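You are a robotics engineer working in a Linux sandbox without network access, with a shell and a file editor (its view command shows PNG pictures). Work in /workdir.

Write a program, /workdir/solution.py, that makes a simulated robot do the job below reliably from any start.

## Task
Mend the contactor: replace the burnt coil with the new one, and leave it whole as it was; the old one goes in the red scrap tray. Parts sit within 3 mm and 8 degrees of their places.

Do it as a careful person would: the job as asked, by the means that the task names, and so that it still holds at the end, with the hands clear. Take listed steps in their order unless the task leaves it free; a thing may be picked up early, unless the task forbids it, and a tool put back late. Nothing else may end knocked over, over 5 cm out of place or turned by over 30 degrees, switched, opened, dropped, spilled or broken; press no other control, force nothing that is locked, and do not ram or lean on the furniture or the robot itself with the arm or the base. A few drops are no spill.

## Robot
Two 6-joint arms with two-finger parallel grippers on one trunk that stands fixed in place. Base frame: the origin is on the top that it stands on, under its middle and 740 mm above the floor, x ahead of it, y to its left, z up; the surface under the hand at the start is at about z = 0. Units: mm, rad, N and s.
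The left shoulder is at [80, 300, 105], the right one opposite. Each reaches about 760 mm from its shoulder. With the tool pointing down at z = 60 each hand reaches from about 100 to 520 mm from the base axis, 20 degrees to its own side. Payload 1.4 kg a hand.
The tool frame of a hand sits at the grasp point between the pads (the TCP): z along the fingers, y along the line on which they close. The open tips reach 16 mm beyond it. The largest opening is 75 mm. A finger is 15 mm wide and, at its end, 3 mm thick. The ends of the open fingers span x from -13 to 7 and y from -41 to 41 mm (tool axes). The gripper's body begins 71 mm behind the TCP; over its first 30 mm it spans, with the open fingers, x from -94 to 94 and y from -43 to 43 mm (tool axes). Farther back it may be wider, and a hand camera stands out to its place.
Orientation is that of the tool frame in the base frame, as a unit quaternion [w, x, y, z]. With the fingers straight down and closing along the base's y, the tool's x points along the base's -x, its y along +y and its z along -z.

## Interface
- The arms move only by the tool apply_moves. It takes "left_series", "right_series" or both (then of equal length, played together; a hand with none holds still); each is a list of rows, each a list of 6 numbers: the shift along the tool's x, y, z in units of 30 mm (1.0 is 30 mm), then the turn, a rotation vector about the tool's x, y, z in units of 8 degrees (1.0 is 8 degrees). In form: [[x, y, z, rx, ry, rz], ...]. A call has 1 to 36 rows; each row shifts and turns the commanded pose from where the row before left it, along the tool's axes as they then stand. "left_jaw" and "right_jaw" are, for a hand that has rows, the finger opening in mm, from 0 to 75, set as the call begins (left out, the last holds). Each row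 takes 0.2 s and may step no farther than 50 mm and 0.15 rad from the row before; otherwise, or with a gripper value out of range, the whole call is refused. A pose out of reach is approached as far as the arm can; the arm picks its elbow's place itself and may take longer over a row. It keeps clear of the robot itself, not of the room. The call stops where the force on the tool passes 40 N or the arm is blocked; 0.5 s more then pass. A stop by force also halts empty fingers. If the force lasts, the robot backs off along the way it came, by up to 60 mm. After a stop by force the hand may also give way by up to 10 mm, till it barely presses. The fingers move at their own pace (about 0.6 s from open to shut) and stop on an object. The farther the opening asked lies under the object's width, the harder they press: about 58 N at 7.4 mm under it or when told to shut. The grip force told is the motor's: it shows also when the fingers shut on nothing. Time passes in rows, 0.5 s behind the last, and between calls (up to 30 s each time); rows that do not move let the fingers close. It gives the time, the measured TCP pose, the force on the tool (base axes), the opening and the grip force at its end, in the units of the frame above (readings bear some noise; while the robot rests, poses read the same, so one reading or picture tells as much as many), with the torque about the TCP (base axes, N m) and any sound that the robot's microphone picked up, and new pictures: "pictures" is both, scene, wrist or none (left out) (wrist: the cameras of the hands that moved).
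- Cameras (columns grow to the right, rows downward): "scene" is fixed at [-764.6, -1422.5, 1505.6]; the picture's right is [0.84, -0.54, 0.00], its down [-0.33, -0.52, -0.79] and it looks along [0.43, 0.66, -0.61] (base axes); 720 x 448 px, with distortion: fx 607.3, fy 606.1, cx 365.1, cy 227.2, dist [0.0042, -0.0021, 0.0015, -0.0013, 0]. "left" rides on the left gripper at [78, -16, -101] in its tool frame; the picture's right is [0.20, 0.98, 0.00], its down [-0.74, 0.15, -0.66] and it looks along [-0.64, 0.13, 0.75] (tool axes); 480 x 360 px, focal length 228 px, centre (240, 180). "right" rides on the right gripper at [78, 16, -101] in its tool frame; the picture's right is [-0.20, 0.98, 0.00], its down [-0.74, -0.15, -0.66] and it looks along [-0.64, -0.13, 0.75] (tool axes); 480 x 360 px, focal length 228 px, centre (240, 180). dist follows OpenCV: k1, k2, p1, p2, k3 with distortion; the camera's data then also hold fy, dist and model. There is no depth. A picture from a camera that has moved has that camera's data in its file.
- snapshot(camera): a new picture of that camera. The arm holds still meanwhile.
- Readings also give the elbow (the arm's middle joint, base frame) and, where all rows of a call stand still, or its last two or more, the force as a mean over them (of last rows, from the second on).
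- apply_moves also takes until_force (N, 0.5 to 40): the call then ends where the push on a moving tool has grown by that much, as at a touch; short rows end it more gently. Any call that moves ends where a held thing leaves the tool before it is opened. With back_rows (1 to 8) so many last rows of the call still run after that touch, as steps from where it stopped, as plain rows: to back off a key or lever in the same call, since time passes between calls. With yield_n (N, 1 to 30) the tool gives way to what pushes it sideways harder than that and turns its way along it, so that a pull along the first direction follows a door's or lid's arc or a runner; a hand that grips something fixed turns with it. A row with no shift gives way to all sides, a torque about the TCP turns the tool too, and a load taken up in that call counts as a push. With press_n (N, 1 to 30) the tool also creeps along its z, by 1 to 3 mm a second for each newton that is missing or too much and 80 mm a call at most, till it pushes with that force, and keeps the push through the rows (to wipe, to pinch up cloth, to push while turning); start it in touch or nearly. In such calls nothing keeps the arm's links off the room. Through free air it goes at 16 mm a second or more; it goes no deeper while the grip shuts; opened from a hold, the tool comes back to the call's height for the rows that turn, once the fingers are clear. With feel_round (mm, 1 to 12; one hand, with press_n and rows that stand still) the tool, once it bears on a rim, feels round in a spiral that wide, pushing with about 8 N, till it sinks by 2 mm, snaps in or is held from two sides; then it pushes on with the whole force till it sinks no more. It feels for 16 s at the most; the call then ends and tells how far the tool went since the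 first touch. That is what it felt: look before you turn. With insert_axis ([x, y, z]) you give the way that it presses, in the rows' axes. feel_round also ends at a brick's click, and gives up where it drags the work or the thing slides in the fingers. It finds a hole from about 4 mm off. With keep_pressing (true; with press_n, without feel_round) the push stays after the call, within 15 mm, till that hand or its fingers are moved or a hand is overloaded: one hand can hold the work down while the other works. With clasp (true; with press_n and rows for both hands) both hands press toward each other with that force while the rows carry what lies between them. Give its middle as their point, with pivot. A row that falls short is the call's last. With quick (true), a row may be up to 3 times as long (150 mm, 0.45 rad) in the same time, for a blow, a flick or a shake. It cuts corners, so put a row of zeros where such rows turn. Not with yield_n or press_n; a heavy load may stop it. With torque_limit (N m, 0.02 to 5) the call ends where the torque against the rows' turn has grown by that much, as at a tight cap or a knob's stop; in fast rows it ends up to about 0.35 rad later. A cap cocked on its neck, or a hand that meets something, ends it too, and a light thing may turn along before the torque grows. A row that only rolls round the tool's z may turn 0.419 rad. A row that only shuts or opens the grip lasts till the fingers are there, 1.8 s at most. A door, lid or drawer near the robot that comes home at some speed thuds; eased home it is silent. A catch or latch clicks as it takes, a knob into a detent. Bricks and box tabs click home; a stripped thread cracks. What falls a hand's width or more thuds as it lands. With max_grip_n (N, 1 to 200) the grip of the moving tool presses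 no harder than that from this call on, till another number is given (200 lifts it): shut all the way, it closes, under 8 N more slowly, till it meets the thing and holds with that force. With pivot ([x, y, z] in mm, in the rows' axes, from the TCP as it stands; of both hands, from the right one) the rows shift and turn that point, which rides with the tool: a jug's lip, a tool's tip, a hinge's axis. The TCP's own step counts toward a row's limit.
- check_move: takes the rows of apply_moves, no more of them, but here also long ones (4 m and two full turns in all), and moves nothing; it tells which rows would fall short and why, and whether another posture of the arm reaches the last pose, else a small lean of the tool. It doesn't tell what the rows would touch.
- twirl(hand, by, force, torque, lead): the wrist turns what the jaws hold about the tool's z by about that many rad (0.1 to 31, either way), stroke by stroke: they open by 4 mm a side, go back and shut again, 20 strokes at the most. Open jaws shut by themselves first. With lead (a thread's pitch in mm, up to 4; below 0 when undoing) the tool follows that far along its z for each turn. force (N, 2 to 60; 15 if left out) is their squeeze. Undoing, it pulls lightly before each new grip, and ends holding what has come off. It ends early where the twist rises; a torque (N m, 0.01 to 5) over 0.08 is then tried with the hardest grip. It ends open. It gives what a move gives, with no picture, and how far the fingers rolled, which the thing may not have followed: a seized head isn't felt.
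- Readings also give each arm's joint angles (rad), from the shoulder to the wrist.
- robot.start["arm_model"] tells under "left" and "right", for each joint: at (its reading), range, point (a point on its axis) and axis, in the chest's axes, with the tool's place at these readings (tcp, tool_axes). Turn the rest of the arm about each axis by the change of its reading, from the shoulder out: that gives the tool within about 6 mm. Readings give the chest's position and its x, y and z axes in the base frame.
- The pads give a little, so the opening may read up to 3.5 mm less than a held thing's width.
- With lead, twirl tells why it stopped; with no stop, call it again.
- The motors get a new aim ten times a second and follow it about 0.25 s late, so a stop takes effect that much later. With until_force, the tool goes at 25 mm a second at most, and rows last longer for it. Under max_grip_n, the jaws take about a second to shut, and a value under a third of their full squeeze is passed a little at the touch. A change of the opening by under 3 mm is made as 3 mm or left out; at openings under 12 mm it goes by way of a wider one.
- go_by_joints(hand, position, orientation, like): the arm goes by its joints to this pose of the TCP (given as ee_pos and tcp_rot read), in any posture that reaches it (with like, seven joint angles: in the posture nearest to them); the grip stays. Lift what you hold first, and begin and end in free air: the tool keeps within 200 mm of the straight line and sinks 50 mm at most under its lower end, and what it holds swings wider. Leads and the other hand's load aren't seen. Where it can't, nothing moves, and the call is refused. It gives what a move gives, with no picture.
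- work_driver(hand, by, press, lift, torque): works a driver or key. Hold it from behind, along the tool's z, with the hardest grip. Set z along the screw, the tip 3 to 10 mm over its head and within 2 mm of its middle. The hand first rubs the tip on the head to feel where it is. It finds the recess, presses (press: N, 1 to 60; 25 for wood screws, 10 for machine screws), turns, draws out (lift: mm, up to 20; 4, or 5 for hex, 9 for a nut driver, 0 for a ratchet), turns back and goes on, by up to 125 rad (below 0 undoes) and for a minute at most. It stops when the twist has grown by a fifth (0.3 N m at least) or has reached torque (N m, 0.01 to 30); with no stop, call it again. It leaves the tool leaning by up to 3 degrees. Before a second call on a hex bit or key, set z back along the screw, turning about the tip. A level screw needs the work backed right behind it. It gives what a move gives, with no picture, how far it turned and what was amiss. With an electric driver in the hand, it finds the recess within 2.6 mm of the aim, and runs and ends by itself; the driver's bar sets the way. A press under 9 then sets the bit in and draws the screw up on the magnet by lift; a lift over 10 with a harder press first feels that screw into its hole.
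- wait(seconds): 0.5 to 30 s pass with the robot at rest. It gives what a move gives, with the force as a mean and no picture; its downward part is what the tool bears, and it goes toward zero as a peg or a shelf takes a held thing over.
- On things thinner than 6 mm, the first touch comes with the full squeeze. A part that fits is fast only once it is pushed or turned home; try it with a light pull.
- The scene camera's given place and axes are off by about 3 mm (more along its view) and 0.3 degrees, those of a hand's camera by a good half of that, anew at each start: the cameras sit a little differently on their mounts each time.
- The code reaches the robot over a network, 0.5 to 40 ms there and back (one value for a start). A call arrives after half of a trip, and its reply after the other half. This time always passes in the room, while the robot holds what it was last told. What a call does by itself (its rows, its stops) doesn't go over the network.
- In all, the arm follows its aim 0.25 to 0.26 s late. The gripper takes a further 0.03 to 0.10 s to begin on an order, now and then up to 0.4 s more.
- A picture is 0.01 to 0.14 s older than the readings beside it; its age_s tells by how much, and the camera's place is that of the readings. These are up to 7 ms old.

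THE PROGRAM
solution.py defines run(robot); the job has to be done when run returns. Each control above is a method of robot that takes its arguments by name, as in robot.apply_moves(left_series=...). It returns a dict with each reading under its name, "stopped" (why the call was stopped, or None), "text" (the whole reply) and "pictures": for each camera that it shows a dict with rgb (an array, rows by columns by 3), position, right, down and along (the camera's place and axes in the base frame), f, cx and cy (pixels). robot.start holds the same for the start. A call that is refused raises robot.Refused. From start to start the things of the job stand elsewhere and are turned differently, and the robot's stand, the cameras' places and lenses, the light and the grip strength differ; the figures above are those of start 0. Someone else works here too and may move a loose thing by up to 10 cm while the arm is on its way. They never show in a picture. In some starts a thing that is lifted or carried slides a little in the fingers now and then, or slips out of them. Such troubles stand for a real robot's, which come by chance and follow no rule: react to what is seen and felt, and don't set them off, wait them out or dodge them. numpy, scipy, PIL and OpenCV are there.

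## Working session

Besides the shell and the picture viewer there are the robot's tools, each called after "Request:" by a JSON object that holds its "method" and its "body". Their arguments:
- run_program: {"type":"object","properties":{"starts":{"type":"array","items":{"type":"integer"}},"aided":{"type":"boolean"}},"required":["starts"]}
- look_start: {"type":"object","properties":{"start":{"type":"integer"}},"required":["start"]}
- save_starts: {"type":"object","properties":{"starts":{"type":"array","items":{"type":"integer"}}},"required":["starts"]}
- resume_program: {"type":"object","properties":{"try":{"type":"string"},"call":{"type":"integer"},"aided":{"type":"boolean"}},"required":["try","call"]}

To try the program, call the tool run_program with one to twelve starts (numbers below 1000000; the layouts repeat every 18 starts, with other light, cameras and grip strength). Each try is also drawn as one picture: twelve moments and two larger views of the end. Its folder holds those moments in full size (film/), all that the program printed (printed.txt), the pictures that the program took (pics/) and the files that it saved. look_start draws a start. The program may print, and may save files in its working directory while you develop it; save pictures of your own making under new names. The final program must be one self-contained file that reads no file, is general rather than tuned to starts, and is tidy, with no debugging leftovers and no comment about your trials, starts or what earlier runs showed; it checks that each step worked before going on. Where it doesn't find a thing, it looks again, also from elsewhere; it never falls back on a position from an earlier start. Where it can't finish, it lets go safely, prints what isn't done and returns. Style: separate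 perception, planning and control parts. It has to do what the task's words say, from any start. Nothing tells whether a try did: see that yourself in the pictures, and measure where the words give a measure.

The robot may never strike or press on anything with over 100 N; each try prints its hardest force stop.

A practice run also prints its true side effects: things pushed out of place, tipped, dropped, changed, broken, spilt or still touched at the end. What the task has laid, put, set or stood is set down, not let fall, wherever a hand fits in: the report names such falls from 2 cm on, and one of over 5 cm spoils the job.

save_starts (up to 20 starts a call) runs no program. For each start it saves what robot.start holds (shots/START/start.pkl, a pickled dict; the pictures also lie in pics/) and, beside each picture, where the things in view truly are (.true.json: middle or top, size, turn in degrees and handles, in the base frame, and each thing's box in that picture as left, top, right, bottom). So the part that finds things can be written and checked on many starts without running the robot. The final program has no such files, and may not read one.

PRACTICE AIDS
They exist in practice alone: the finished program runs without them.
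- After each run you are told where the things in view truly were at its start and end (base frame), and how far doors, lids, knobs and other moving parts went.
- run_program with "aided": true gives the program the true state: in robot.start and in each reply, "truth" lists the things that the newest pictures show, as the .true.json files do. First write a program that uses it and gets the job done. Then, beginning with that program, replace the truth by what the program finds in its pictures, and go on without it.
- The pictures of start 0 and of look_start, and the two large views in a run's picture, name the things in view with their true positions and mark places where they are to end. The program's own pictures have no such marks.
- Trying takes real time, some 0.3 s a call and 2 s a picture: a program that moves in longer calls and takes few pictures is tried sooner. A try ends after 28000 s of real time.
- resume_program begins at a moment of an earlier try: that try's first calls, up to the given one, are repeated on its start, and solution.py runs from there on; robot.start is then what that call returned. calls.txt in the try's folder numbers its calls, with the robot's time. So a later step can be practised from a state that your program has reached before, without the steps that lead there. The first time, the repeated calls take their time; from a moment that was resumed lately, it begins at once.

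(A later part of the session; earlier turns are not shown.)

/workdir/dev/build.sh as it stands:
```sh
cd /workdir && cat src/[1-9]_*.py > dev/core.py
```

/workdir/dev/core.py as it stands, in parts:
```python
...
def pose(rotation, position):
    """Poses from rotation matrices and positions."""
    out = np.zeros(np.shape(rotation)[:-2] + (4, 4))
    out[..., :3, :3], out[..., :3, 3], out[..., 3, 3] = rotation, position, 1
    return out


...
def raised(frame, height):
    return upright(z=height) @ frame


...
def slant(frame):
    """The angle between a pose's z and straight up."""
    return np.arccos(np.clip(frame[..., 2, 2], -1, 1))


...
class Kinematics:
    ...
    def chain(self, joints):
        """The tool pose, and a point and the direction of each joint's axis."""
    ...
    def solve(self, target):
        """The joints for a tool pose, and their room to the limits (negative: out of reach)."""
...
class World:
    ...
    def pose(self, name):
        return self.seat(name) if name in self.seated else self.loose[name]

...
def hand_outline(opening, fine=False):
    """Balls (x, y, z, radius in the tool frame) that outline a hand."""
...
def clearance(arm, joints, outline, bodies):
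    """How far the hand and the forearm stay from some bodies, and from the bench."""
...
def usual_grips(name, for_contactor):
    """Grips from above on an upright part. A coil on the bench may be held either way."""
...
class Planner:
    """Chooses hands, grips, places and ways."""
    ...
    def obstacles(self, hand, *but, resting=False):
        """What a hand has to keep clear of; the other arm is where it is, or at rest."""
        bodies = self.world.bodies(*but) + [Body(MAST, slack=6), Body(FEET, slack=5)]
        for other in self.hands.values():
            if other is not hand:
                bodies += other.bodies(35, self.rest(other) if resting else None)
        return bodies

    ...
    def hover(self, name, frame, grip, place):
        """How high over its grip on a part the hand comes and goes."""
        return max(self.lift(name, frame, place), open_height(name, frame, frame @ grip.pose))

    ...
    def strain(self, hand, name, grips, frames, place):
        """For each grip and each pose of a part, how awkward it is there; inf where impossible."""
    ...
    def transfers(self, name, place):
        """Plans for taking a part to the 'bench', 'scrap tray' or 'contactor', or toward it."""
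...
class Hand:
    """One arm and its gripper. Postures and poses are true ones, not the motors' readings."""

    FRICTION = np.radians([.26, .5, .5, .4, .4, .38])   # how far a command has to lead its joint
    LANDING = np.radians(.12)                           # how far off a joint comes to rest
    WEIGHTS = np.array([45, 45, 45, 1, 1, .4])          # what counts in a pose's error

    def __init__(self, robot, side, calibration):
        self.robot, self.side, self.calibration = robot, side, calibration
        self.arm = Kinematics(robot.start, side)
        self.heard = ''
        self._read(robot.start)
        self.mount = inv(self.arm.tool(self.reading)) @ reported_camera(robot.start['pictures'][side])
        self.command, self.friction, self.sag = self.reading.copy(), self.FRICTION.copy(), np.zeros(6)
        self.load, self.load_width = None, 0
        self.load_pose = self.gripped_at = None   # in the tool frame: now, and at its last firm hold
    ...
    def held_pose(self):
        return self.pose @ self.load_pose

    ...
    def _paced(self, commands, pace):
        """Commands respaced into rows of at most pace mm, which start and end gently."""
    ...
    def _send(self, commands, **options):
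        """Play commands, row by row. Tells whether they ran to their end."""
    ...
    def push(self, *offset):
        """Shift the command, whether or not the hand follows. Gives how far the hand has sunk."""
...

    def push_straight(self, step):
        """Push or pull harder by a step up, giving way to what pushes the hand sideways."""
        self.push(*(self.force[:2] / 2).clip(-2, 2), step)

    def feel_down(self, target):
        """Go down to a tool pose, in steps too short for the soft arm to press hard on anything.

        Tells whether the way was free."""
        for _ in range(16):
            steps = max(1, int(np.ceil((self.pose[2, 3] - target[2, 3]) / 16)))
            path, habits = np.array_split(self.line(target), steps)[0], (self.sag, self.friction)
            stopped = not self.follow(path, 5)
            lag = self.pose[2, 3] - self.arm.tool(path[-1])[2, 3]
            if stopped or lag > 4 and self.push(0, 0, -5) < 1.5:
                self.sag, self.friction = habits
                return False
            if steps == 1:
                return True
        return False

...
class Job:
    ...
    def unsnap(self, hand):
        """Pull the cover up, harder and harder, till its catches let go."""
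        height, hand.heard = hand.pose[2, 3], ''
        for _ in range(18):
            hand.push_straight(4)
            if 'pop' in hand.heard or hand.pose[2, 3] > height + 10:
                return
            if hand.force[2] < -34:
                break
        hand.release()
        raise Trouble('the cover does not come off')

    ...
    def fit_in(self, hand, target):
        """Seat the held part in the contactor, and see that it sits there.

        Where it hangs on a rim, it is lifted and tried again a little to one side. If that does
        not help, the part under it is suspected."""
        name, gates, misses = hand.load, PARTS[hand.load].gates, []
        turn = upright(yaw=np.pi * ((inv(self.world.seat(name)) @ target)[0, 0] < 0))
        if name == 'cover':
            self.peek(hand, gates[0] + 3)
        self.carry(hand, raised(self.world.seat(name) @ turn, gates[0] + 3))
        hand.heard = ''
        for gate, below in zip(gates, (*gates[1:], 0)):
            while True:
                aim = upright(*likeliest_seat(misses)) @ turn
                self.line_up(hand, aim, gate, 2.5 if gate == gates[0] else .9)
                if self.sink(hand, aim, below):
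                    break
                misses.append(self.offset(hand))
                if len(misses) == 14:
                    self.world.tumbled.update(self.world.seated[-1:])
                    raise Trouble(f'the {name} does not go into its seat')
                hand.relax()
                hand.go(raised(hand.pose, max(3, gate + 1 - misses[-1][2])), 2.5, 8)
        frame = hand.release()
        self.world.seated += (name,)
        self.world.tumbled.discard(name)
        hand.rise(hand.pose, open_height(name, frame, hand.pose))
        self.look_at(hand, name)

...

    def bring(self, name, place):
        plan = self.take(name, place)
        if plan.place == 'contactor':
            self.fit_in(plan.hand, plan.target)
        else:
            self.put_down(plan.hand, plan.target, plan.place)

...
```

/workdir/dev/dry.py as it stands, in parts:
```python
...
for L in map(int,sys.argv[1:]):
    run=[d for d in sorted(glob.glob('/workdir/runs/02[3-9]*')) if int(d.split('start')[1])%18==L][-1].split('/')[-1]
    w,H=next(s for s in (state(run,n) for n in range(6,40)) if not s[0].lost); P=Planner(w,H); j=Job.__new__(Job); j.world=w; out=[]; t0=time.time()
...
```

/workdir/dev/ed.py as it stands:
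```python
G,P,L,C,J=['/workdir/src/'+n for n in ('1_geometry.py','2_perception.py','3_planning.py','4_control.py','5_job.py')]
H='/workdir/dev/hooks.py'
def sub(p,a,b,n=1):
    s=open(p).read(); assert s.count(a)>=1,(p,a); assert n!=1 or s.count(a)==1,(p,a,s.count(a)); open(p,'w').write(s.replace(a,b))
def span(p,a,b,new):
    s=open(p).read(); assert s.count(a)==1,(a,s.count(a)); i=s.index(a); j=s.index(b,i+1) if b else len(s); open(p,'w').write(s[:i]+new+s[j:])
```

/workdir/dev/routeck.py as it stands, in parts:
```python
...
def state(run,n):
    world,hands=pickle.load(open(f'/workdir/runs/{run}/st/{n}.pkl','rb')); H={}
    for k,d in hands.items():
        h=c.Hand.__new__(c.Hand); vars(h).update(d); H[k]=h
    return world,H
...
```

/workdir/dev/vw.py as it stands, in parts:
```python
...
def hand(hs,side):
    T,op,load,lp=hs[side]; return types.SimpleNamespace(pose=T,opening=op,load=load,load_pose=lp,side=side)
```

```bash
cd /workdir/dev; export OMP_NUM_THREADS=1 OPENBLAS_NUM_THREADS=1; sed -i "s/02\[3-9\]\*/02[3-8]*/" dry.py; cat > t.py <<'E'
import numpy as np, core as c
from core import *
from routeck import state
np.set_printoptions(precision=2,suppress=True,linewidth=200)
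w,H=state('028_start76',8); P=Planner(w,H)
fr=w.pose('cover'); grips=usual_grips('cover',True)
for h in H.values():
    tools=fr@np.array([g.pose for g in grips]); height=min(P.hover('cover',fr,g,'contactor') for g in grips)+8
    q,room=h.arm.solve(np.array([tools,raised(tools,height)]))
    bodies=P.obstacles(h,'cover','contactor',resting=True)
    cl=clearance(h.arm,q,hand_outline(75),bodies)[0]
    print(h.side,height); print(room[:,:9]); print(cl[:,:9]); print(P.strain(h,'cover',grips,fr[None],'contactor').ravel())
for p in P.transfers('cover','bench'): print(p.cost,p.hand.side,np.degrees(np.pi-slant(p.grip.pose)),p.target[:3,3])
E
python t.py
```

```text
left 106.52
[[ 0.05  0.13  0.2   0.26  0.32  0.38  0.43  0.49  0.54]
 [-1.   -1.   -1.   -1.   -1.   -0.24 -0.1  -0.01  0.07]]
[[ 80.07  80.75  81.55  82.45  81.31  71.35  62.35  62.32  62.3 ]
 [113.07 104.89  97.07  89.01  90.34  93.47  92.58  92.27  89.53]]
[ inf  inf  inf  inf  inf  inf  inf  inf 3.96  inf  inf  inf  inf  inf  inf  inf  inf  inf]
right 106.52
[[ 0.39  0.45  0.51  0.57  0.62  0.68  0.74  0.79  0.77]
 [-0.04  0.02  0.08  0.14  0.2   0.26  0.31  0.37  0.42]]
[[ 80.07  80.75  81.55  82.45  81.31  71.35  62.35  62.32  62.3 ]
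 [138.18 136.49 133.31 130.43 127.85 121.87 111.45 100.64  89.53]]
[ inf  inf 2.19 1.61 1.04 0.55 0.56 0.57 0.59  inf  inf  inf  inf  inf  inf  inf  inf  inf]
11.235444372436605 left 40.00000000000001 [372.81 198.11   0.  ]
12.267543474697156 right 35.000000000000014 [312.81 198.11   0.  ]
12.484854561160159 right 35.000000000000014 [192.81 198.11   0.  ]
13.303526074650788 right 25.00000000000002 [192.81 168.11   0.  ]
15.0249651940982 left 40.00000000000001 [282.81 198.11   0.  ]
17.079764380687998 right 25.00000000000002 [282.81 168.11   0.  ]
```

```bash
cd /workdir/dev; cat > t.py <<'E'
from ed import *
sub(C,"""    WEIGHTS = np.array([45, 45, 45, 1, 1, .4])          # what counts in a pose's error
""","""    WEIGHTS = np.array([45, 45, 45, 1, 1, .4])          # what counts in a pose's error
    STIFFNESS = np.array([8, 8, 8, 1, 1, 1]) * 1e4      # of the joints, in N mm a rad
""")
span(C,"    def push_straight(","    def feel_down(",'''    def pull(self, step):
        """Pull harder by a step up, giving way to what pushes the hand sideways."""
        self.push(*(self.force[:2] / 2).clip(-2, 2), step)

    def press(self, force):
        """Load the joints so that they press straight down on the held part, and do not cock it."""
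        _, points, axes = self.arm.chain(self.joints)
        torques = np.cross(axes, self.held_pose[:3, 3] - points) @ (0, 0, -force)
        self._send(self._paced([self.reading + self.sag + torques / self.STIFFNESS], 8))

''')
sub(J,"hand.push_straight(4)","hand.pull(4)")
span(J,"        for _ in range(18):\n            taken =","    def bring(",'''        for force in range(12, 33, 4):
            hand.press(force)
            if 'snap' in hand.heard or 'click' in hand.heard:
                return True
        return False

''')
sub(J,"does not go into its seat')","does not go into its seat', 2)")
E
python t.py; sh build.sh; cat ../src/2_perception.py | sed -n 1,440p
```

```text
# =============================================================================
# Perception
# =============================================================================

def tone(rgb):
    """Colours as brightness and two hues, on a log scale where lighting only adds."""
    level = np.log(np.asarray(rgb, np.float32) + 15)
    red, green, blue = np.moveaxis(level, -1, 0)
    return np.stack([level.mean(-1), red - green, blue - green], -1)


def bell(values, mean, spread):
    """A normal density, but for a constant factor."""
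    spread = np.asarray(spread, np.float32)
    return np.exp(-.5 * (((values - mean) / spread) ** 2).sum(-1)) / spread.prod()


TONES = tone([colour for colour, _, _ in MATERIALS.values()])
TONE_SPREADS = np.array([(light, hue, hue) for _, light, hue in MATERIALS.values()], np.float32)
GLARE = np.array([.45 if name in GLOSSY else .1 for name in MATERIALS], np.float32)[:, None, None]


class Match(namedtuple('Match', 'pose quality information support')):
    """Where a model fits, the share of its edges that the picture shows there, the inverse
    covariance of a twist about its centre, and the number of edge points that were used."""

    def proof(self):
        """The quality, which counts the less the fewer points bear it out."""
        return self.quality * self.support / (self.support + 30)


def reported_camera(picture):
    return pose_from_axes([picture[k] for k in ('right', 'down', 'along')], picture['position'])


def scatter(turn, shift, axes=np.eye(3)):
    """The covariance of a twist with these spreads about and along some axes."""
    frame = np.kron(np.eye(2), axes)
    spread = np.r_[np.broadcast_to(turn, 3), np.broadcast_to(shift, 3)]
    return frame @ np.diag(spread ** 2.) @ frame.T


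def about(centre):
    """The matrix that restates a twist about the origin as one about a centre."""
    return np.block([[np.eye(3), np.zeros((3, 3))], [np.cross(centre, np.eye(3)), np.eye(3)]])


def entries(eye, rays, body):
    """For each solid of a body and each ray: at how many ray lengths it enters, or inf."""
    eye = apply(inv(body.pose), eye).astype(np.float32)
    planes = body.shape.planes.transpose(1, 0, 2)
    height = np.float32(body.slack) - planes[..., :3] @ eye - planes[..., 3]
    slope = planes[..., :3] @ (rays @ body.pose[:3, :3]).astype(np.float32).T
    reach = height[..., None] / np.where(np.abs(slope) < 1e-9, np.float32(1e-9), slope)
    enter = np.where(slope < 0, reach, 0).max(0)
    leave = np.where(slope >= 0, reach, np.inf).min(0)
    return np.where(enter < leave, enter, np.inf)


def cast(eye, rays, bodies):
    """Depth and material of what rays meet of some bodies: inf and the bench if nothing."""
    depths = np.vstack([np.full(len(rays), np.inf)]
                       + [entries(eye, rays, body._replace(slack=0)) for body in bodies])
    materials = np.concatenate([[BENCH]] + [body.shape.materials for body in bodies])
    return depths.min(0), materials[depths.argmin(0)]


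class View:
    """A picture, the pose of its camera, and the robot's parts that may block it."""

    def __init__(self, picture, camera, blockers, doubt=np.zeros((6, 6))):
        self.camera, self.eye, self.blockers = camera, camera[:3, 3], blockers
        self.doubt = doubt      # covariance of the camera's pose, as a twist about the origin
        self.anchored = False   # whether that pose has been corrected by this very picture
        self.focal = np.array([picture['f'], picture.get('fy', picture['f'])])
        self.middle = np.array([picture['cx'], picture['cy']]) - .5
        self.size = np.array(picture['rgb'].shape[1::-1])
        image = np.asarray(picture['rgb'], np.float32)
        if picture.get('dist') is not None:
            lens = np.r_[np.c_[np.diag(self.focal), self.middle], [[0, 0, 1]]]
            image = cv2.undistort(image, lens, np.array(picture['dist'], float))
        self.image = cv2.GaussianBlur(image, (0, 0), .6)

    def doubt_at(self, point):
        """How far off a thing at a point may seem, for the camera's pose not being known."""
        return about(point) @ self.doubt @ about(point).T

    def project(self, points):
        """Pixels and depths of points."""
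        local = (points - self.eye) @ self.camera[:3, :3]
        pixels = local[..., :2] / np.maximum(local[..., 2:], 1) * self.focal + self.middle
        return pixels, local[..., 2]

    def scale_at(self, point):
        """Pixels per mm at a point."""
        return self.focal[0] / max(self.project(point)[1], 90)

    def rays(self, pixels):
        plane = (pixels - self.middle) / self.focal
        return np.c_[plane, np.ones(len(plane))] @ self.camera[:3, :3].T

    def inside(self, pixels):
        return ((pixels > 2) & (pixels < self.size - 3)).all(-1)

    def colours(self, pixels):
        where = pixels.astype(np.float32)
        return cv2.remap(self.image, where[..., 0], where[..., 1], cv2.INTER_CUBIC,
                         borderMode=cv2.BORDER_REPLICATE).clip(0)

    def sees(self, points, others):
        """Which points lie in the picture with nothing in front of them."""
        pixels, depth = self.project(points)
        seen = (depth > 20) & self.inside(pixels)
        for body in [*others, *self.blockers]:
            seen[seen] = (entries(self.eye, points[seen] - self.eye, body) >= 1).all(0)
        return seen

    def paint(self, rate):
        """A picture of values that are worked out from the rays of every fourth pixel."""
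        pixels = np.mgrid[2:self.size[0]:4, 2:self.size[1]:4].T
        values = np.float32(rate(self.rays(pixels.reshape(-1, 2)))).T.reshape(*pixels.shape[:2], -1)
        return cv2.resize(values, tuple(self.size), interpolation=cv2.INTER_NEAREST)

    def blocked(self, others):
        """A mask of the pixels that the robot or some other bodies cover."""
        return self.paint(lambda rays: sum(np.isfinite(entries(self.eye, rays, body)).any(0)
                                           for body in [*others, *self.blockers])) > 0

    def edginess(self, pixels, normals):
        """How sure it is that edges with some normals run through some pixels, or next to them."""
        slopes = np.stack(np.gradient(self.image, axis=(1, 0)), -1)
        ways, whole = np.float32(polygon(0, 0, 1, 16)[:8]).T, (slopes ** 2).sum((2, 3))[..., None]
        sure = ((slopes @ ways) ** 2).sum(2) ** 3 / (whole + 1) ** 2 / (whole + 100)
        column, row = np.moveaxis(np.clip(pixels + .5, 0, self.size - 1).astype(int), -1, 0)
        way = np.abs(normals @ ways).argmax(1)
        return cv2.GaussianBlur(sure, (0, 0), 1.6)[row, column, way] * self.inside(pixels)

    def lighting(self):
        """The picture's brightness and colour cast, told by how the bench looks in it."""
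        pixels = np.mgrid[2:self.size[0]:4, 2:self.size[1]:4].T.reshape(-1, 2)
        rays = self.rays(pixels)
        ground = self.eye + rays * self.eye[2] / np.maximum(-rays[:, 2:], 1e-3)
        near = (np.abs(ground[:, :2] - (250, 0)) < (300, 500)).all(1)
        tones = tone(self.image[pixels[near, 1], pixels[near, 0]]) - TONES[BENCH]
        tint = np.zeros(3)
        for spread in ((.5, .08, .1), (.4, .05, .07), (.3, .04, .05)):
            weight = np.exp(-.5 * (((tones - tint) / spread) ** 2).sum(1))
            tint = weight @ tones / (weight.sum() + 10)
        return tint.astype(np.float32)

    @cached_property
    def tones(self):
        """The picture's tones as under a standard light. Glare has no hue."""
        tones = tone(self.image) - self.lighting()
        tones[self.image.min(2) > 240, 1:] = 0
        return tones

    @cached_property
    def odds(self):
        """Per material and pixel, the log odds that the pixel shows that material."""
        tones = self.tones
        density = np.array([bell(tones, mean, spread) for mean, spread in zip(TONES, TONE_SPREADS)])
        for name, colour in SHEENS:
            density[list(MATERIALS).index(name)] += .4 * bell(tones, tone(colour), (.2, .11, .15))
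        return np.log((1 - GLARE) * density / (.5 * density[BENCH] + 3) + GLARE).clip(max=2.5)


def edge_points(view, shape, frame, others):
    """Points on a model's visible edges, with normals, weights and the materials beside them."""
    ends = apply(frame, shape.edges)
    span = np.linalg.norm(np.diff(view.project(ends)[0], axis=1)[:, 0], axis=1)
    counts = np.clip(np.round((span - 1.5) / 2.5), 0, 150).astype(int)
    edge = np.repeat(np.arange(len(ends)), counts)
    rank = np.arange(len(edge)) - np.repeat(np.cumsum(counts) - counts, counts)
    along = ends[edge, 1] - ends[edge, 0]
    points = ends[edge, 0] + along * ((rank + .8) / (counts[edge] + .6))[:, None]
    seen = view.sees(points, [Body(shape, frame, -.25), *others])
    points, along, edge = points[seen], along[seen], edge[seen]
    pixels = view.project(points)[0]
    tangents = view.project(points + .01 * along)[0] - pixels
    normals = tangents[:, ::-1] * (-1, 1) / np.linalg.norm(tangents, axis=1, keepdims=True)

    # Edges that run side by side in the picture blur together, and those that coincide count once.
    pairs = cKDTree(pixels).query_pairs(2.8, output_type='ndarray')
    i, j = np.r_[pairs, pairs[:, ::-1]].T
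    gap = np.abs(((pixels[i] - pixels[j]) * normals[i]).sum(1))
    near = (edge[i] != edge[j]) & (np.abs((normals[i] * normals[j]).sum(1)) > .9) & (gap < 2.2)
    weights = 1 / (1 + np.bincount(i[near], minlength=len(points)) / 2)
    weights[i[near & (gap > .4)]] /= 2

    beside = np.r_[pixels - 1.3 * normals, pixels + 1.3 * normals]
    sides = cast(view.eye, view.rays(beside), [Body(shape, frame), *others, *view.blockers])[1]
    return points, normals, weights, sides.reshape(2, -1)


def edge_evidence(view, pixels, normals, sides, reach):
    """Offsets along the normals at which the picture has an edge, and how well each one fits."""
    steps = np.arange(-reach - 2, reach + 2.01, .5)
    across = pixels[:, None] + steps[:, None] * normals[:, None]
    tangents = (normals[:, ::-1] * (1, -1))[:, None]
    profile = sum(view.colours(across + k * tangents) for k in (-1.2, 0, 1.2)) / 3
    slope = np.linalg.norm(profile[:, 4:-2] - profile[:, 2:-4], axis=2)
    before, peak, after = slope[:, :-2], slope[:, 1:-1], slope[:, 2:]
    bend = np.minimum(before - 2 * peak + after, -1e-6)
    offsets = steps[4:-4] + np.clip(.25 * (before - after) / bend, -.3, .3)
    strength = ((peak >= after) & (peak > before)) * peak ** 2 / (peak ** 2 + 64)

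    tones = tone(profile)
    jump = tones[:, 7:-1] - tones[:, 1:-7]
    expected = (TONES[sides[1]] - TONES[sides[0]])[:, None]
    spread = np.hypot(*TONE_SPREADS[sides])[:, None] * (1, .8, .8) + .15 * np.abs(expected)
    jump, expected = jump / spread, expected / spread
    scale = np.clip((jump * expected).sum(2) / ((expected ** 2).sum(2) + 1e-6), .6, 1.2)
    likeness = np.exp(-.5 * ((jump - scale[..., None] * expected) ** 2).sum(2))
    unknown_ground = np.where((sides == BENCH).any(0), .2, .05)[:, None]
    return offsets, strength * np.minimum(1, unknown_ground + 1.5 * likeness)


def fit(view, shape, guess, doubt, others=(), reaches=(4, 2.5, 1.5), twist=np.zeros(6)):
    """Pull a model from a guess, known with some doubt, onto the picture's edges."""
    centre, prior = apply(guess, shape.centre), inv(doubt)
    for reach in reaches:
        frame = twisted(guess, twist, centre)
        points, normals, weights, sides = edge_points(view, shape, frame, others)
        if len(points) < 10:
            return Match(guess, 0., np.zeros((6, 6)), 0.)
        model, pixels = apply(inv(frame), points), view.project(points)[0]
        offsets, evidence = edge_evidence(view, pixels, normals, sides, reach)
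        for blur in reach * np.array([.5, .45, .4, .3, .25, .25]):
            points = apply(twisted(guess, twist, centre), model)
            moved, depth = view.project(points)
            misses = offsets - ((moved - pixels) * normals).sum(1, keepdims=True)
            votes = evidence * np.exp(-.5 * (misses / blur) ** 2)
            best = np.arange(len(points)), votes.argmax(1)
            trust = weights * votes[best] * evidence[best] / (votes.sum(1) + .15)
            trust /= (2.5 * blur) ** 2
            slope = np.c_[normals * view.focal, -(normals * (moved - view.middle)).sum(1)]
            slope = slope / depth[:, None] @ view.camera[:3, :3].T
            jacobian = np.c_[np.cross(points - centre - twist[3:], slope), slope]
            information = jacobian.T @ (jacobian * trust[:, None])
            step = np.linalg.solve(information + prior,
                                   jacobian.T @ (trust * misses[best]) - prior @ twist)
            twist = np.r_[rotvec(rot(step[:3]) @ rot(twist[:3])), twist[3:] + step[3:]]
    shown = (evidence * np.exp(-.5 * (misses / .7) ** 2)).max(1)
    return Match(twisted(guess, twist, centre), weights @ shown / weights.sum(),
                 information, weights.sum())


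def track(view, shape, guess, doubt, others=(), tries=8):
    """Fit a model from its guessed pose and from some poses round it, and keep the best."""
    twists = np.random.default_rng(0).multivariate_normal(np.zeros(6), doubt, tries)
    matches = [fit(view, shape, guess, doubt, others, twist=twist)
               for twist in [np.zeros(6), *twists]]
    centre = apply(guess, shape.centre)

    def merit(match):
        twist = twist_between(guess, match.pose, centre)
        return match.quality - .004 * twist @ np.linalg.solve(doubt, twist)

    return max(matches, key=merit)


def fit_jointly(views, shape, guess, doubt, others):
    """Fit a model to one view after the other, each of which adds to what is known of its pose.

    The last view has to bear the others out, unless it shows too little."""
    matches = []
    for view in views:
        centre = apply(guess, shape.centre)
        seeming = doubt + view.doubt_at(centre)
        longest = max(6, shape.size * view.scale_at(centre) / 13)
        reaches = [reach for reach in (14, 9, 6, 4, 2.5, 1.5) if reach <= longest]
        match = fit(view, shape, guess, seeming, others, reaches)
        twist = doubt @ np.linalg.solve(seeming, twist_between(guess, match.pose, centre))
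        noise = 2 * inv(match.information + inv(scatter(10, 3000)))
        guess, doubt = twisted(guess, twist, centre), doubt - doubt @ inv(seeming + noise) @ doubt
        matches.append(match)
    support = np.array([match.support for match in matches])
    quality = support @ [match.quality for match in matches] / (support.sum() + 1e-6)
    if support[-1] > 60:
        quality = min(quality, 2 * matches[-1].quality)
    return matches[-1]._replace(quality=quality, support=support.sum())


SIGHTS = Rotation.random(600, 0).as_matrix()   # frames whose z are directions from all round


@lru_cache
def aspects(shape):
    """For each of the sights, points with their materials: 120 on a shape, and 40 just round it."""
    cells, found = np.argwhere(np.ones((26, 26))), []
    for sight in SIGHTS:
        outline = (shape.corners - shape.centre) @ sight[:, :2]
        spots = outline.min(0) + (cells / cells.max() * 1.2 - .1) * np.ptp(outline, axis=0)
        eye = shape.centre + 3000 * sight[:, 2]
        rays = shape.centre + spots @ sight[:, :2].T - eye
        depth, materials = cast(eye, rays, [Body(shape)])
        hit = np.isfinite(depth)
        gap, nearest = cKDTree(cells[hit]).query(cells)
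        materials[~hit] = np.bincount(materials[hit]).argmax()
        chosen = [np.flatnonzero(mask)[np.linspace(0, mask.sum() - 1, count).astype(int)]
                  for mask, count in ((hit, 120), ((gap > 1.1) & (gap < 3), 40))]
        found.append(np.c_[eye + rays * depth[hit][nearest, None], materials][np.r_[*chosen]])
    return np.float32(found)[..., :3], np.int16(found)[..., 3]


class ColourMatcher:
    """Rates poses of a model by the colours that one view has there.

    Other bodies are masked out, but for the ground: those on which the thing may lie."""

    def __init__(self, view, shape, others, ground):
        self.view, self.shape = view, shape
        depth, behind = view.paint(lambda rays: cast(view.eye, rays, ground)).transpose(2, 0, 1)
        explained = np.take_along_axis(view.odds, behind.astype(int)[None], 0).clip(0)
        self.odds = np.pad(view.odds - explained * (behind != BENCH), ((0, 0), (1, 1), (1, 1)))
        self.depth = np.pad(np.where(view.blocked(others), 0, depth), 1)
        self.foreign = np.pad((behind == BENCH) & (view.tones[..., 1] < .16) & bool(ground), 1)

    def rate(self, frames):
        """For some poses: the mean log odds of the model's colours, less those just round it, and
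        the share of the model that shows."""
        if len(frames) > 2000:
            return np.hstack([self.rate(half) for half in np.array_split(frames, 2)])
        towards = (self.view.eye - apply(frames, self.shape.centre[None])) @ frames[:, :3, :3]
        sight = (towards[:, 0] @ SIGHTS[:, :, 2].T).argmax(1)
        points, materials = (values[sight] for values in aspects(self.shape))
        pixels, depth = self.view.project(apply(frames, points))
        column, row = np.moveaxis(np.clip(pixels + 1.5, 0, self.view.size + 1).astype(int), 2, 0)
        shows = (depth > 5) & (depth < self.depth[row, column] + 5)
        odds = self.odds[materials, row, column] * shows
        off_the_bench = ((4 * self.foreign[row, column] - 2) * shows)[:, 120:].mean(1).clip(0)
        return np.array([odds[:, :120].mean(1) - odds[:, 120:].clip(0).mean(1) / 2 - off_the_bench,
                         shows[:, :120].mean(1)])


class Terrain:
    """The heights of the bench and of some bodies on it."""

    def __init__(self, bodies):
        self.heights = np.zeros((1200, 1200), np.float32)
        solids = [apply(body.pose, solid) for body in bodies for solid in body.shape.solids]
        for solid in sorted(solids, key=lambda solid: solid[:, 2].max()):
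            cv2.fillConvexPoly(self.heights, cv2.convexHull(self._cells(solid)), solid[:, 2].max())

    @staticmethod
    def _cells(points):
        return (points[..., :2] / 1.5 + 600.5).clip(0, 1199).astype(np.int32)

    def settle(self, shape, frames):
        """The poses in which a shape comes to rest if it is lowered from some poses and let tip."""
        if len(frames) > 2000:
            return np.concatenate([self.settle(shape, half) for half in np.array_split(frames, 2)])
        turns, middles = frames[:, :3, :3].copy(), apply(frames, shape.mass_centre[None])
        todo = np.arange(len(frames))
        for step in (0, .25, .2, .2, .15, .1, .07, .05, .03, .02, .01, .005, 0):
            arms = (shape.skin - shape.mass_centre) @ turns[todo].transpose(0, 2, 1)
            column, row = np.moveaxis(self._cells(middles[todo] + arms), 2, 0)
            needs = self.heights[row, column] - arms[..., 2]
            level, give = needs.max(1, keepdims=True), 6 * step + .03
            load = np.exp((needs - level) / give)[..., None]
            load, arms = load / load.sum(1, keepdims=True), arms[..., :2]
            prop = (load * arms).sum(1, keepdims=True)
            stiffness = (load * (arms - prop)).transpose(0, 2, 1) @ (arms - prop) / give
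            lean = np.linalg.solve(stiffness + np.eye(2), prop.transpose(0, 2, 1))[..., 0]
            lean *= np.minimum(1, step / (np.linalg.norm(lean, axis=1, keepdims=True) + 1e-9))
            turns[todo] = rot(np.c_[lean[:, 1], -lean[:, 0], 0 * level]) @ turns[todo]
            moved, middles[todo, :, 2] = np.abs(middles[todo, :, 2] - level)[:, 0], level
            todo = todo if len(todo) < len(frames) or step else todo[moved > .5]
            if not len(todo):
                break
        return pose(turns, middles[:, 0] - turns @ shape.mass_centre)


def grid(step, reach):
    """Level shifts on a square grid, up to so many steps each way."""
    line = np.arange(-reach, reach + 1) * step
    return np.array([(x, y, 0) for x in line for y in line])


def turns(degrees):
    """Upright poses over the origin, at some headings."""
    return upright(yaw=np.radians(degrees))


def strewn(middle, radius, stances=np.eye(4)[None], yaw=0, swing=np.pi):
    """Some stances, strewn all over a disc, at headings that lie within a swing of a yaw."""
    count = int(np.clip(radius ** 2 / 5, 300 + 300 * swing, 12000) * np.sqrt(len(stances)))
    area, bearing, turn = np.random.default_rng(0).random((3, count))
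    x, y = radius * np.sqrt(area) * [np.cos(2 * np.pi * bearing), np.sin(2 * np.pi * bearing)]
    places = upright(middle[0] + x, middle[1] + y, 0, yaw + swing * (2 * turn - 1))
    return places @ np.resize(stances, places.shape)


class Sighting(namedtuple('Sighting', 'score match')):
    """A place where a model fits, with the scores of its colours and of its edges."""

    @property
    def merit(self):
        return min(self.score, 2.5) + 6 * self.match.proof()


class Search:
    """Looks for a model in some views: first by its colours, then by its edges.

    If a ground is given, the thing may lie anyhow on those bodies or on the bench."""

    # How a thing may be off a pose that it was tried in: the spreads of its turn and of its shift.
    ON_THE_BENCH = scatter((.006, .006, .12), (12, 12, 1.5))
    PERCHED = scatter((.1, .1, .12), (6, 6, 4))

    def __init__(self, views, shape, others, ground=()):
        self.views, self.shape, self.bodies = views, shape, [*others, *ground]
        self.matchers = [ColourMatcher(view, shape, others, ground) for view in views]
        self.terrain = Terrain(ground) if ground else None
        self.step, self.swing = min(shape.size / 12, 15), 15 / shape.size   # of a small variation
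        self.random = np.random.default_rng(0)

    def _rate(self, frames):
        return sum(matcher.rate(frames)[0] for matcher in self.matchers)

    def _promise(self, frames):
        """Like their rates, but poses that hardly show in any view are not worth following up."""
        rates, shares = sum(matcher.rate(frames) for matcher in self.matchers)
        return rates - 6 * (.5 - shares).clip(0)

    def _settle(self, frames):
        return self.terrain.settle(self.shape, frames) if self.terrain else frames

    def _shaken(self, frames, count, spread):
        """Variants of each of some poses. The first variant is the pose itself."""
        x, y, yaw = spread * self.random.normal(size=(3, count, 1)) * (np.arange(count) > 0)[:, None]
        middles = apply(frames, self.shape.centre[None])[:, 0].T
        places = upright(middles[0] + self.step * x, middles[1] + self.step * y, 0, self.swing * yaw)
        return self._settle((places @ upright(*-middles[:2]) @ frames).reshape(-1, 4, 4))

    def _leaders(self, frames, count):
        """The best of some poses: no two alike, and not all in one place."""
```

```bash
cd /workdir/dev; sed -n 441,900p ../src/2_perception.py
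```

```text
        scores, chosen = self._promise(frames), []
        middles, axes = apply(frames, self.shape.centre[None])[:, 0], frames[:, :3, :3]
        for _ in range(count):
            best = scores.argmax()
            apart, agree = np.linalg.norm(middles - middles[best], axis=1), (axes * axes[best]).sum(1)
            scores[apart < self.shape.size] -= .5 / count
            scores[(apart < 2.4 * self.step) & (agree[:, 2] > .9)
                   & (np.abs(agree[:, 0]) > np.cos(2 * self.swing))] = -np.inf
            chosen.append(frames[best])
        return np.array(chosen)

    def breed(self, seeds, count):
        """The poses in which the colours fit best, bred from some seeds."""
        frames = self._leaders(self._settle(seeds), 3 * count)
        for spread in (1, .6, .3):
            trials = self._shaken(frames, 30, spread)
            best = self._promise(trials).reshape(30, -1).argmax(0)
            frames = trials.reshape(30, -1, 4, 4)[best, np.arange(len(frames))]
        return self._leaders(frames, count)

    def _sightings(self, score, frame):
        """A lying thing is fitted to all views jointly; for a standing one, any view will do."""
        flat = any(np.abs((frame - stance)[2] * (15, 15, 15, 1)).max() < .7
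                   for stance in self.shape.stances) if self.terrain else True
        doubt = self.ON_THE_BENCH if flat else self.PERCHED
        matches = [fit_jointly(views, self.shape, frame, doubt, self.bodies)
                   for views in ([self.views] if self.terrain else [[view] for view in self.views])]
        if len(self.views) == 1:
            score = self._rate(matches[0].pose[None])[0]
        return [Sighting(score, match) for match in matches]

    def _lookalikes(self, frame):
        """Poses that may be mistaken for one: turned half round or, if it may lie, rolled over."""
        if not self.terrain:
            return [levelled(near) for near in self._shaken(frame @ turns((0, 180)), 5, 1)]
        shape, centre = self.shape, apply(frame, self.shape.centre)
        rolled = np.array([twisted(frame, np.r_[roll * frame[:3, 0], 0, 0, 0], centre)
                           for roll in np.radians((0, 90, 180, 270))])
        level, flatly = max(0, shape.levels(frame)[0]), copy(self)
        flat, flatly.terrain = [shape.settled(near, level) for near in rolled], None
        bred = [flatly.breed(strewn(centre, shape.size / 2.5, stance[None]), 2)
                for stance in raised(shape.distinct_stances, level * (level < 12))]
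        return np.concatenate([self._shaken(rolled, 4, .7), flat, *bred])

    def locate(self, seeds, hints=(), known=None):
        """The best sighting. Hints are poses that are tried as they are, and so is the known pose,
        whose side up, place and heading get the benefit of the doubt."""
        def merit(sighting):
            frame = sighting.match.pose
            if known is None or not lie_alike(known, frame):
                return sighting.merit
            unmoved = np.linalg.norm((frame - known)[:2, 3]) < 13 and abs(frame[:3, 0] @ known[:3, 0]) > .97
            return sighting.merit + .4 + .5 * unmoved

        frames = np.array([*self.breed(seeds, 14 if self.terrain else 7), *hints,
                           *([] if known is None else [known])])
        found = [Sighting(-9, Match(np.eye(4), 0, None, 0))]
        for score, frame in zip(self._rate(frames), frames):
            found += self._sightings(score, frame) if score > -.5 else []
        best = max(found, key=merit)
        for frame in self._lookalikes(best.match.pose) if best.merit > 0 else ():
            found += self._sightings(best.score, frame)
        return max(found, key=merit)


def recognise(view, shape, guess, doubt, others):
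    """Fit a standing model from a guess. Unless that is sure, search all round for a better fit."""
    centre, wide = apply(guess, shape.centre), doubt + scatter(.02, 8)
    best = track(view, shape, guess, doubt, others, 2)
    blur = np.sqrt(np.trace(doubt[3:, 3:])) * view.scale_at(centre)
    if best.quality > .7 and blur < 5:
        return best

    def merit(match):
        twist = twist_between(guess, match.pose, centre)
        near, far = (twist @ np.linalg.solve(spread, twist) for spread in (doubt, wide))
        return (match.quality - .4) * match.support - min(near, 8) - far

    seeds = strewn(centre, 45, yaw=heading(guess), swing=.1)
    for start in [guess, *Search([view], shape, others).breed(seeds, 4)]:
        best = max(best, fit(view, shape, start, wide, others, (10, 7, 4, 2.5, 1.5)), key=merit)
    for _ in range(4):
        last = best
        for shift in np.r_[5 * np.eye(3), -5 * np.eye(3), [(12, 0, 0), (-12, 0, 0)]]:
            best = max(best, fit(view, shape, last.pose @ upright(*shift), wide, others), key=merit)
        if best.quality < last.quality + .02:
            break
    return best


def slid_poses(view, shape, tool, held):
    """Poses into which a part may have slid from its pose in a tool's frame: straight down, or
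    anyhow between the pads, if the picture has edges where its own would then be."""
    down = apply(inv(tool), backed(tool, -1)[:3, 3])
    straight = [tool @ pose(rot([0, turn, 0]), slide * down) @ held
                for turn, slide in product((-.3, -.15, 0, .15, .3), range(0, 28, 3))]
    turn, x, z = lattice((-20, -24, -6), (20, 24, 36), 2).T
    anyhow = tool @ pose(rot(np.outer(turn, (0, .02, 0))), np.c_[x, 0 * x, z]) @ held
    halfway = tool @ upright(z=15) @ held
    points, normals, weights = (values[::3] for values in edge_points(view, shape, halfway, ())[:3])
    pixels = view.project(apply(anyhow @ inv(halfway), points))[0]
    return [*straight, *anyhow[(view.edginess(pixels, normals) @ weights).argsort()[-20:]]]


def right_way_up(name, frame, views, others):
    """A part's pose, turned over if its streaks say so in the last view that shows their place."""
    shape, (on_top, places, least) = SHAPES[name], STREAKS[name]
    for view in views[::-1]:
        sight = apply(inv(frame), view.eye) - shape.centre
        top_shows, near = sight[2] > 0, np.linalg.norm(sight) < min(340, 1.8 * abs(sight[2]))
        points = apply(frame, np.array([(x + aside, y, shape.high[2] * top_shows)
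                                        for aside, x, y in product((-3, 0, 3), places, range(-6, 7))]))
        if near and view.sees(points, others).all():
            light = tone(view.colours(view.project(points[None])[0]))[..., 0].reshape(3, len(places), -1)
            streaked = ((.5, -1, .5) @ light.mean(2)).clip(0).mean() > least
            wrong = streaked != (top_shows == on_top)
            return frame @ twisted(np.eye(4), np.r_[np.pi * wrong, [0] * 5], shape.centre)
    return frame


class Calibration:
    """A Kalman filter for the contactor's place and the errors of the joints and cameras.

    The contactor is fixed to the bench, so each picture of it tells where that camera is."""

    CONTACTOR = slice(0, 3)
    CAMERA = {'scene': slice(3, 9), 'left': slice(9, 15), 'right': slice(15, 21)}
    ARM = {'left': slice(21, 27), 'right': slice(27, 33)}

    def __init__(self):
        mount, arm = [.004] * 3 + [1.5] * 3, [.022, .012, .016, .025, .03, .045]
        spreads = [.2, 30, 30] + [.006] * 3 + [4] * 3 + 2 * mount + 2 * arm
        self.state, self.covariance = np.zeros(33), np.diag(np.square(spreads))

    @property
    def contactor(self):
        yaw, x, y = self.state[self.CONTACTOR]
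        return upright(x, y, 0, yaw)

    def put_contactor(self, frame):
        self.state[self.CONTACTOR] = heading(frame), *frame[:2, 3]

    def joint_errors(self, side):
        return self.state[self.ARM[side]]

    def loosen(self, side, travel):
        """Play and sag change the joints' errors, the more the farther they have turned."""
        index = np.r_[self.ARM[side]]
        self.covariance[index, index] += (.001 + .003 * np.minimum(travel / .1, 1)) ** 2

    def camera(self, name, nominal, arm=None):
        """A camera's true pose, and the twist about the origin that each unknown gives it."""
        effect, frame = np.zeros((6, 33)), nominal
        if arm is not None:
            tool, points, axes = arm
            effect[:, self.ARM[name]] = np.c_[axes, np.cross(points, axes)].T
            frame = tool @ nominal
        effect[:, self.CAMERA[name]] = about(-frame[:3, 3]) @ np.kron(np.eye(2), frame[:3, :3])
        return frame @ twisted(np.eye(4), self.state[self.CAMERA[name]], np.zeros(3)), effect

    def seeming(self, effect, centre):
        """The twist about a centre by which each unknown seems to move the contactor."""
        jacobian = -about(centre) @ effect
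        jacobian[2:5, self.CONTACTOR] += np.eye(3)
        return jacobian

    def update(self, jacobian, twist, match):
        """Take in that the contactor was seen off its place. Tells whether that is believable."""
        noise = inv(match.information + inv(scatter(1, 300))) * 1.3 / match.quality ** 3
        noise += scatter(.0008, .12)
        expected = jacobian @ self.covariance @ jacobian.T + noise
        if twist @ np.linalg.solve(expected, twist) > 300 * match.quality ** 3 + match.support / 20:
            return False
        gain = self.covariance @ jacobian.T @ inv(expected)
        self.state += gain @ twist
        self.covariance -= gain @ expected @ gain.T
        return True


class World:
    """What is where, as far as the pictures have shown.

    A part is seated in the contactor, loose at a known pose, lost since some pose, or in a hand."""

    def __init__(self):
        self.calibration = Calibration()
        self.contactor_found = False
        self.seated = ('burnt coil', *MENDED[1:])
        self.loose, self.lost = {}, {}
        self.tumbled = set()   # parts that may be any way up, as they were lost sight of
        self.shunned = []      # places on the bench that turned out not to be free

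    def seat(self, name):
        return raised(self.calibration.contactor, PARTS[name].seat)

    def pose(self, name):
        return self.seat(name) if name in self.seated else self.loose[name]

    def forget(self, name):
        self.seated = tuple(part for part in self.seated if part != name)
        self.loose.pop(name, None)
        self.lost.pop(name, None)

    def lose(self, name, last):
        self.forget(name)
        self.lost[name] = last
        self.tumbled |= {name} & set(PARTS)

    def put(self, name, frame):
        """Note a loose thing's pose. A part looks the same turned half round: the nearer way counts."""
        last = self.loose.get(name, self.lost.get(name, frame))
        self.forget(name)
        self.loose[name] = max(frame @ turns((0, 180) if name in PARTS else (0,)),
                               key=lambda way: np.sum(way[:3, :3] * last[:3, :3]))

    def contactor(self, but=None):
        seated = tuple(part for part in self.seated if part != but)
        return Body(contactor_shape(seated), self.calibration.contactor, .8)

    def body(self, name):
        if name == 'contactor':
            return self.contactor()
        return Body(SHAPES[name], self.loose[name], SCENERY.get(name, 2))

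    def bodies(self, *but):
        """All known things, but for the named ones."""
        bodies = [self.body(name) for name in self.loose if name not in but]
        if self.contactor_found and 'contactor' not in but:
            bodies.append(self.contactor(*set(but) & set(self.seated)))
        return bodies

    def holders(self):
        """The known things that a part may be in or on."""
        return ['contactor'] + ['scrap tray'] * ('scrap tray' in self.loose)

    def place_of(self, name, frame=None):
        """What a part is in, over or against: the 'contactor', the 'scrap tray' or the 'bench'."""
        points = apply(self.pose(name) if frame is None else frame,
                       lattice(SHAPES[name].low, SHAPES[name].high, 15))
        for place in self.holders():
            shape, frame, _ = self.body(place)
            if (np.abs(apply(inv(frame), points)[:, :2]) < shape.high[:2] + 3).all(1).any():
                return place
        return 'bench'

    def astray(self, name):
        """Whether a loose part lies anyhow, rather than standing upright on the bare bench."""
        return name in PARTS and name in self.loose and (
            slant(self.loose[name]) > .12 or self.loose[name][2, 3] > 12
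            or self.place_of(name) != 'bench')

    def over_seat(self, name):
        """Whether a part is upright in its seat, or right over it."""
        local = inv(self.seat(name)) @ self.pose(name)
        return abs(local[0, 0]) > .99 and local[2, 2] > .99 and np.abs(local[:2, 3]).max() < 4

    def in_tray(self, name):
        if name not in self.loose or 'scrap tray' not in self.loose:
            return False
        local = inv(self.loose['scrap tray']) @ self.loose[name]
        return bool((np.abs(apply(local, SHAPES[name].centre)) < (62, 47, 34)).all())


class Eyes:
    """Takes pictures and keeps the world up to date with them."""

    def __init__(self, robot, world, hands):
        self.robot, self.world, self.hands = robot, world, hands
        self.calibration = world.calibration
        self.witnesses = {}   # for a part that has fallen, the last views of it where it lies now

    def picture(self, name):
        return self.robot.snapshot(camera=name)['pictures'][name]

    def view(self, name, picture=None):
        """A camera's view, its pose corrected by the contactor wherever that shows."""
        picture = picture or self.picture(name)
        view, effect = self._view(name, picture)
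        if self.world.contactor_found and self._calibrate(view, effect):
            view, _ = self._view(name, picture)
            view.anchored = True
        return view

    def _view(self, name, picture):
        own = self.hands.get(name)
        if own is None:
            camera, effect = self.calibration.camera(name, reported_camera(picture))
        else:
            camera, effect = self.calibration.camera(name, own.mount, own.arm.chain(own.joints))
        blockers = [Body(MAST), Body(FEET, slack=-3)]
        for hand in self.hands.values():
            blockers += hand.bodies(2)[1:] if hand is own else hand.bodies(4)
        view = View(picture, camera, blockers, effect @ self.calibration.covariance @ effect.T)
        return view, effect

    def _calibrate(self, view, effect):
        body, others = self.world.contactor(), self.world.bodies('contactor')
        centre = apply(body.pose, body.shape.centre)
        jacobian = self.calibration.seeming(effect, centre)
        doubt = jacobian @ self.calibration.covariance @ jacobian.T + scatter(.003, .7)
        match = recognise(view, body.shape, body.pose, 2 * doubt, others)
        return (match.quality > .48 and match.support > 50 and self.calibration.update(
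            jacobian, twist_between(body.pose, match.pose, centre), match))

    # ---- finding things. Each method tells whether the thing shows, and notes where it is.

    def find_contactor(self, views):
        search = Search(views, self.world.contactor().shape, self.world.bodies())
        score, match = search.locate(strewn((270, 0), 380, swing=np.pi / 2))
        if score > .4 and match.quality > .45:
            self.calibration.put_contactor(match.pose)
            self.world.contactor_found = True
        return self.world.contactor_found

    def find_leaflet(self, views):
        score, match = Search(views, SHAPES['leaflet'], ()).locate(strewn((480, 0), 330, swing=1.1))
        if score > .5 and match.quality > .4:
            self.world.loose['leaflet'] = match.pose
        return 'leaflet' in self.world.loose

    def _accept(self, name, sighting, least):
        if sighting.merit > least and sighting.match.quality > .3:
            self.world.put(name, sighting.match.pose)
            return True
        return False

    def find_standing(self, name, views, middle, *radii, least=2.4):
        """Look within some distances of a point for a thing that stands on the bench."""
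        search, known = Search(views, SHAPES[name], self.world.bodies(name)), self.world.loose.get(name)
        found = [search.locate(strewn(middle, radius), known=known) for radius in radii]
        return self._accept(name, max(found, key=lambda sighting: sighting.merit), least)

    def _search_anyhow(self, name, views):
        scenery = [self.world.body(thing) for thing in SCENERY if thing in self.world.loose]
        ground = [body._replace(slack=0) for body in self.world.bodies(name, *SCENERY)]
        return Search(views, SHAPES[name], scenery, ground)

    def _is_carton(self, name, views, sighting):
        """Whether what looks like a pale part is rather the carton of spare coils."""
        if name not in ('cover', 'armature') or 'carton' in self.world.loose or sighting.merit < 2:
            return False
        seeds = strewn(apply(sighting.match.pose, SHAPES[name].centre), 70)
        rival = self._search_anyhow('carton', views).locate(seeds)
        return self._accept('carton', rival, max(4.5, sighting.merit + .5))

    def find_fallen(self, name, views, middle, radius, least=3.4):
        """Look round a point for a part that may lie any way up, also on or in other things."""
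        world, hints = self.world, []
        if np.linalg.norm((world.seat(name)[:3, 3] - middle)[:2]) < radius + 10:
            hints = [raised(world.seat(name), height) for height in (0, 7, 14, 25)]
        seeds = strewn(middle, radius, SHAPES[name].distinct_stances)
        sighting = self._search_anyhow(name, views).locate(seeds, hints, world.loose.get(name))
        if name in world.lost and self._is_carton(name, views, sighting):
            return self.find_fallen(name, views, middle, radius, least)
        if not self._accept(name, sighting, least):
            return False
        self.witnesses[name] = views[-2:]
        if name in STREAKS:
            world.put(name, right_way_up(name, world.loose[name], views, world.bodies(name)))
        return True

    def find_moved(self, views, point, radius):
        """Look again for the things that stood within some distance of a point."""
        for name, frame in list(self.world.loose.items()):
            near = np.linalg.norm((frame[:3, 3] - point)[:2]) < radius
            if near and name not in SCENERY and not self.world.astray(name):
                self.find_standing(name, views, frame[:3, 3], 40, 130, least=3.7)

    def find_again(self, name, view):
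        """Look for a loose thing where it was, and as far round as it may have been moved."""
        middle = apply(self.world.loose[name], SHAPES[name].centre)
        if name not in self.world.tumbled and not self.world.astray(name):
            return self.find_standing(name, [view], middle, 25, 160, least=3)
        earlier = self.witnesses.pop(name, [])
        return (earlier and self.find_fallen(name, [*earlier, view], middle, 20)
                or self.find_fallen(name, [view], middle, 20, 2.8))

    # ---- close looks

    def refine(self, name, view):
        """Correct the pose of a part that has only just been seen. Tells whether it is still there."""
        known = self.world.loose[name]
        turn = .04 if self.world.astray(name) else (.006, .006, .04)
        doubt = scatter(turn, 2.5) + view.doubt_at(known[:3, 3]) / 4
        match = track(view, SHAPES[name], known, doubt, self.world.bodies(name))
        if match.quality > .35 and match.support > 50:
            self.world.put(name, match.pose)
        return match.quality > .15 or match.support < 80

    def sits(self, name, view):
        """Whether a part shows in its seat. A picture tells least along the line of sight."""
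        seat, shape = self.world.seat(name), SHAPES[name]
        match = track(view, shape, seat, scatter(.03, 2), self.world.bodies(name))
        centre = apply(seat, shape.centre)
        turn, shift = np.split(twist_between(seat, match.pose, centre), 2)
        sight = (centre - view.eye) / np.linalg.norm(centre - view.eye)
        return (match.quality > .3 and np.linalg.norm(turn) < .1
                and np.linalg.norm(shift - .5 * (shift @ sight) * sight) < 3.3)

    def stem_is_missing(self, view):
        """Whether a view into the seated cover's window misses the contact carrier's orange stem."""
        window = apply(self.world.seat('cover'), lattice((-10, -10, 88), (10, 10, 88), 1))
        _, red, blue = (tone(view.colours(view.project(window[None])[0])) - view.lighting()).T
        sight = view.eye - window.mean(0)
        return (sight[2] > .42 * np.linalg.norm(sight) and view.sees(window, ()).all()
                and (red - blue > .45).mean() < .05)

    def measure_held(self, hand, view):
        """Update where the held part is in the fingers. Tells whether it shows there."""
        shape, tool, others = SHAPES[hand.load], hand.pose, self.world.bodies()
        firm = scatter((.008, .012, .008), (1.2, 1.2, 1), tool[:3, :3])
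        loose = scatter((.012, .05, .012), (2.5, 1.5, 2.5), tool[:3, :3])
        view.blockers = [body for body in view.blockers if body.shape is not shape]
        match = track(view, shape, tool @ hand.gripped_at, firm, others, 4)
        slides = [track(view, shape, hand.held_pose, loose, others)]
        if slides[0].quality < .5:
            slides += [fit(view, shape, frame, loose, others) for frame in slid_poses(view, shape, tool, hand.load_pose)]
        slid = max(slides, key=lambda m: m.quality)
        if slid.quality > max(match.quality + .1, .28):
            match, hand.gripped_at = slid, inv(tool) @ slid.pose
        if match.quality > .28:
            hand.load_pose = inv(tool) @ match.pose
        view.blockers.append(Body(shape, hand.held_pose, 3))
        return match.quality > .28

    def bare(self, view, name, frame):
        """Whether the bench is bare where a part is to stand and round it, as far as that shows."""
        shape = SHAPES[name]
        points = apply(frame, lattice(shape.low - 15, shape.high + 15, 7)) * (1, 1, 0)
        pixels = view.project(points[view.sees(points, self.world.bodies())])[0]
        column, row = pixels.round().astype(int).T
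        return (view.odds[BENCH, row, column] < -1.8).sum() < .12 * len(pixels) + 20
```

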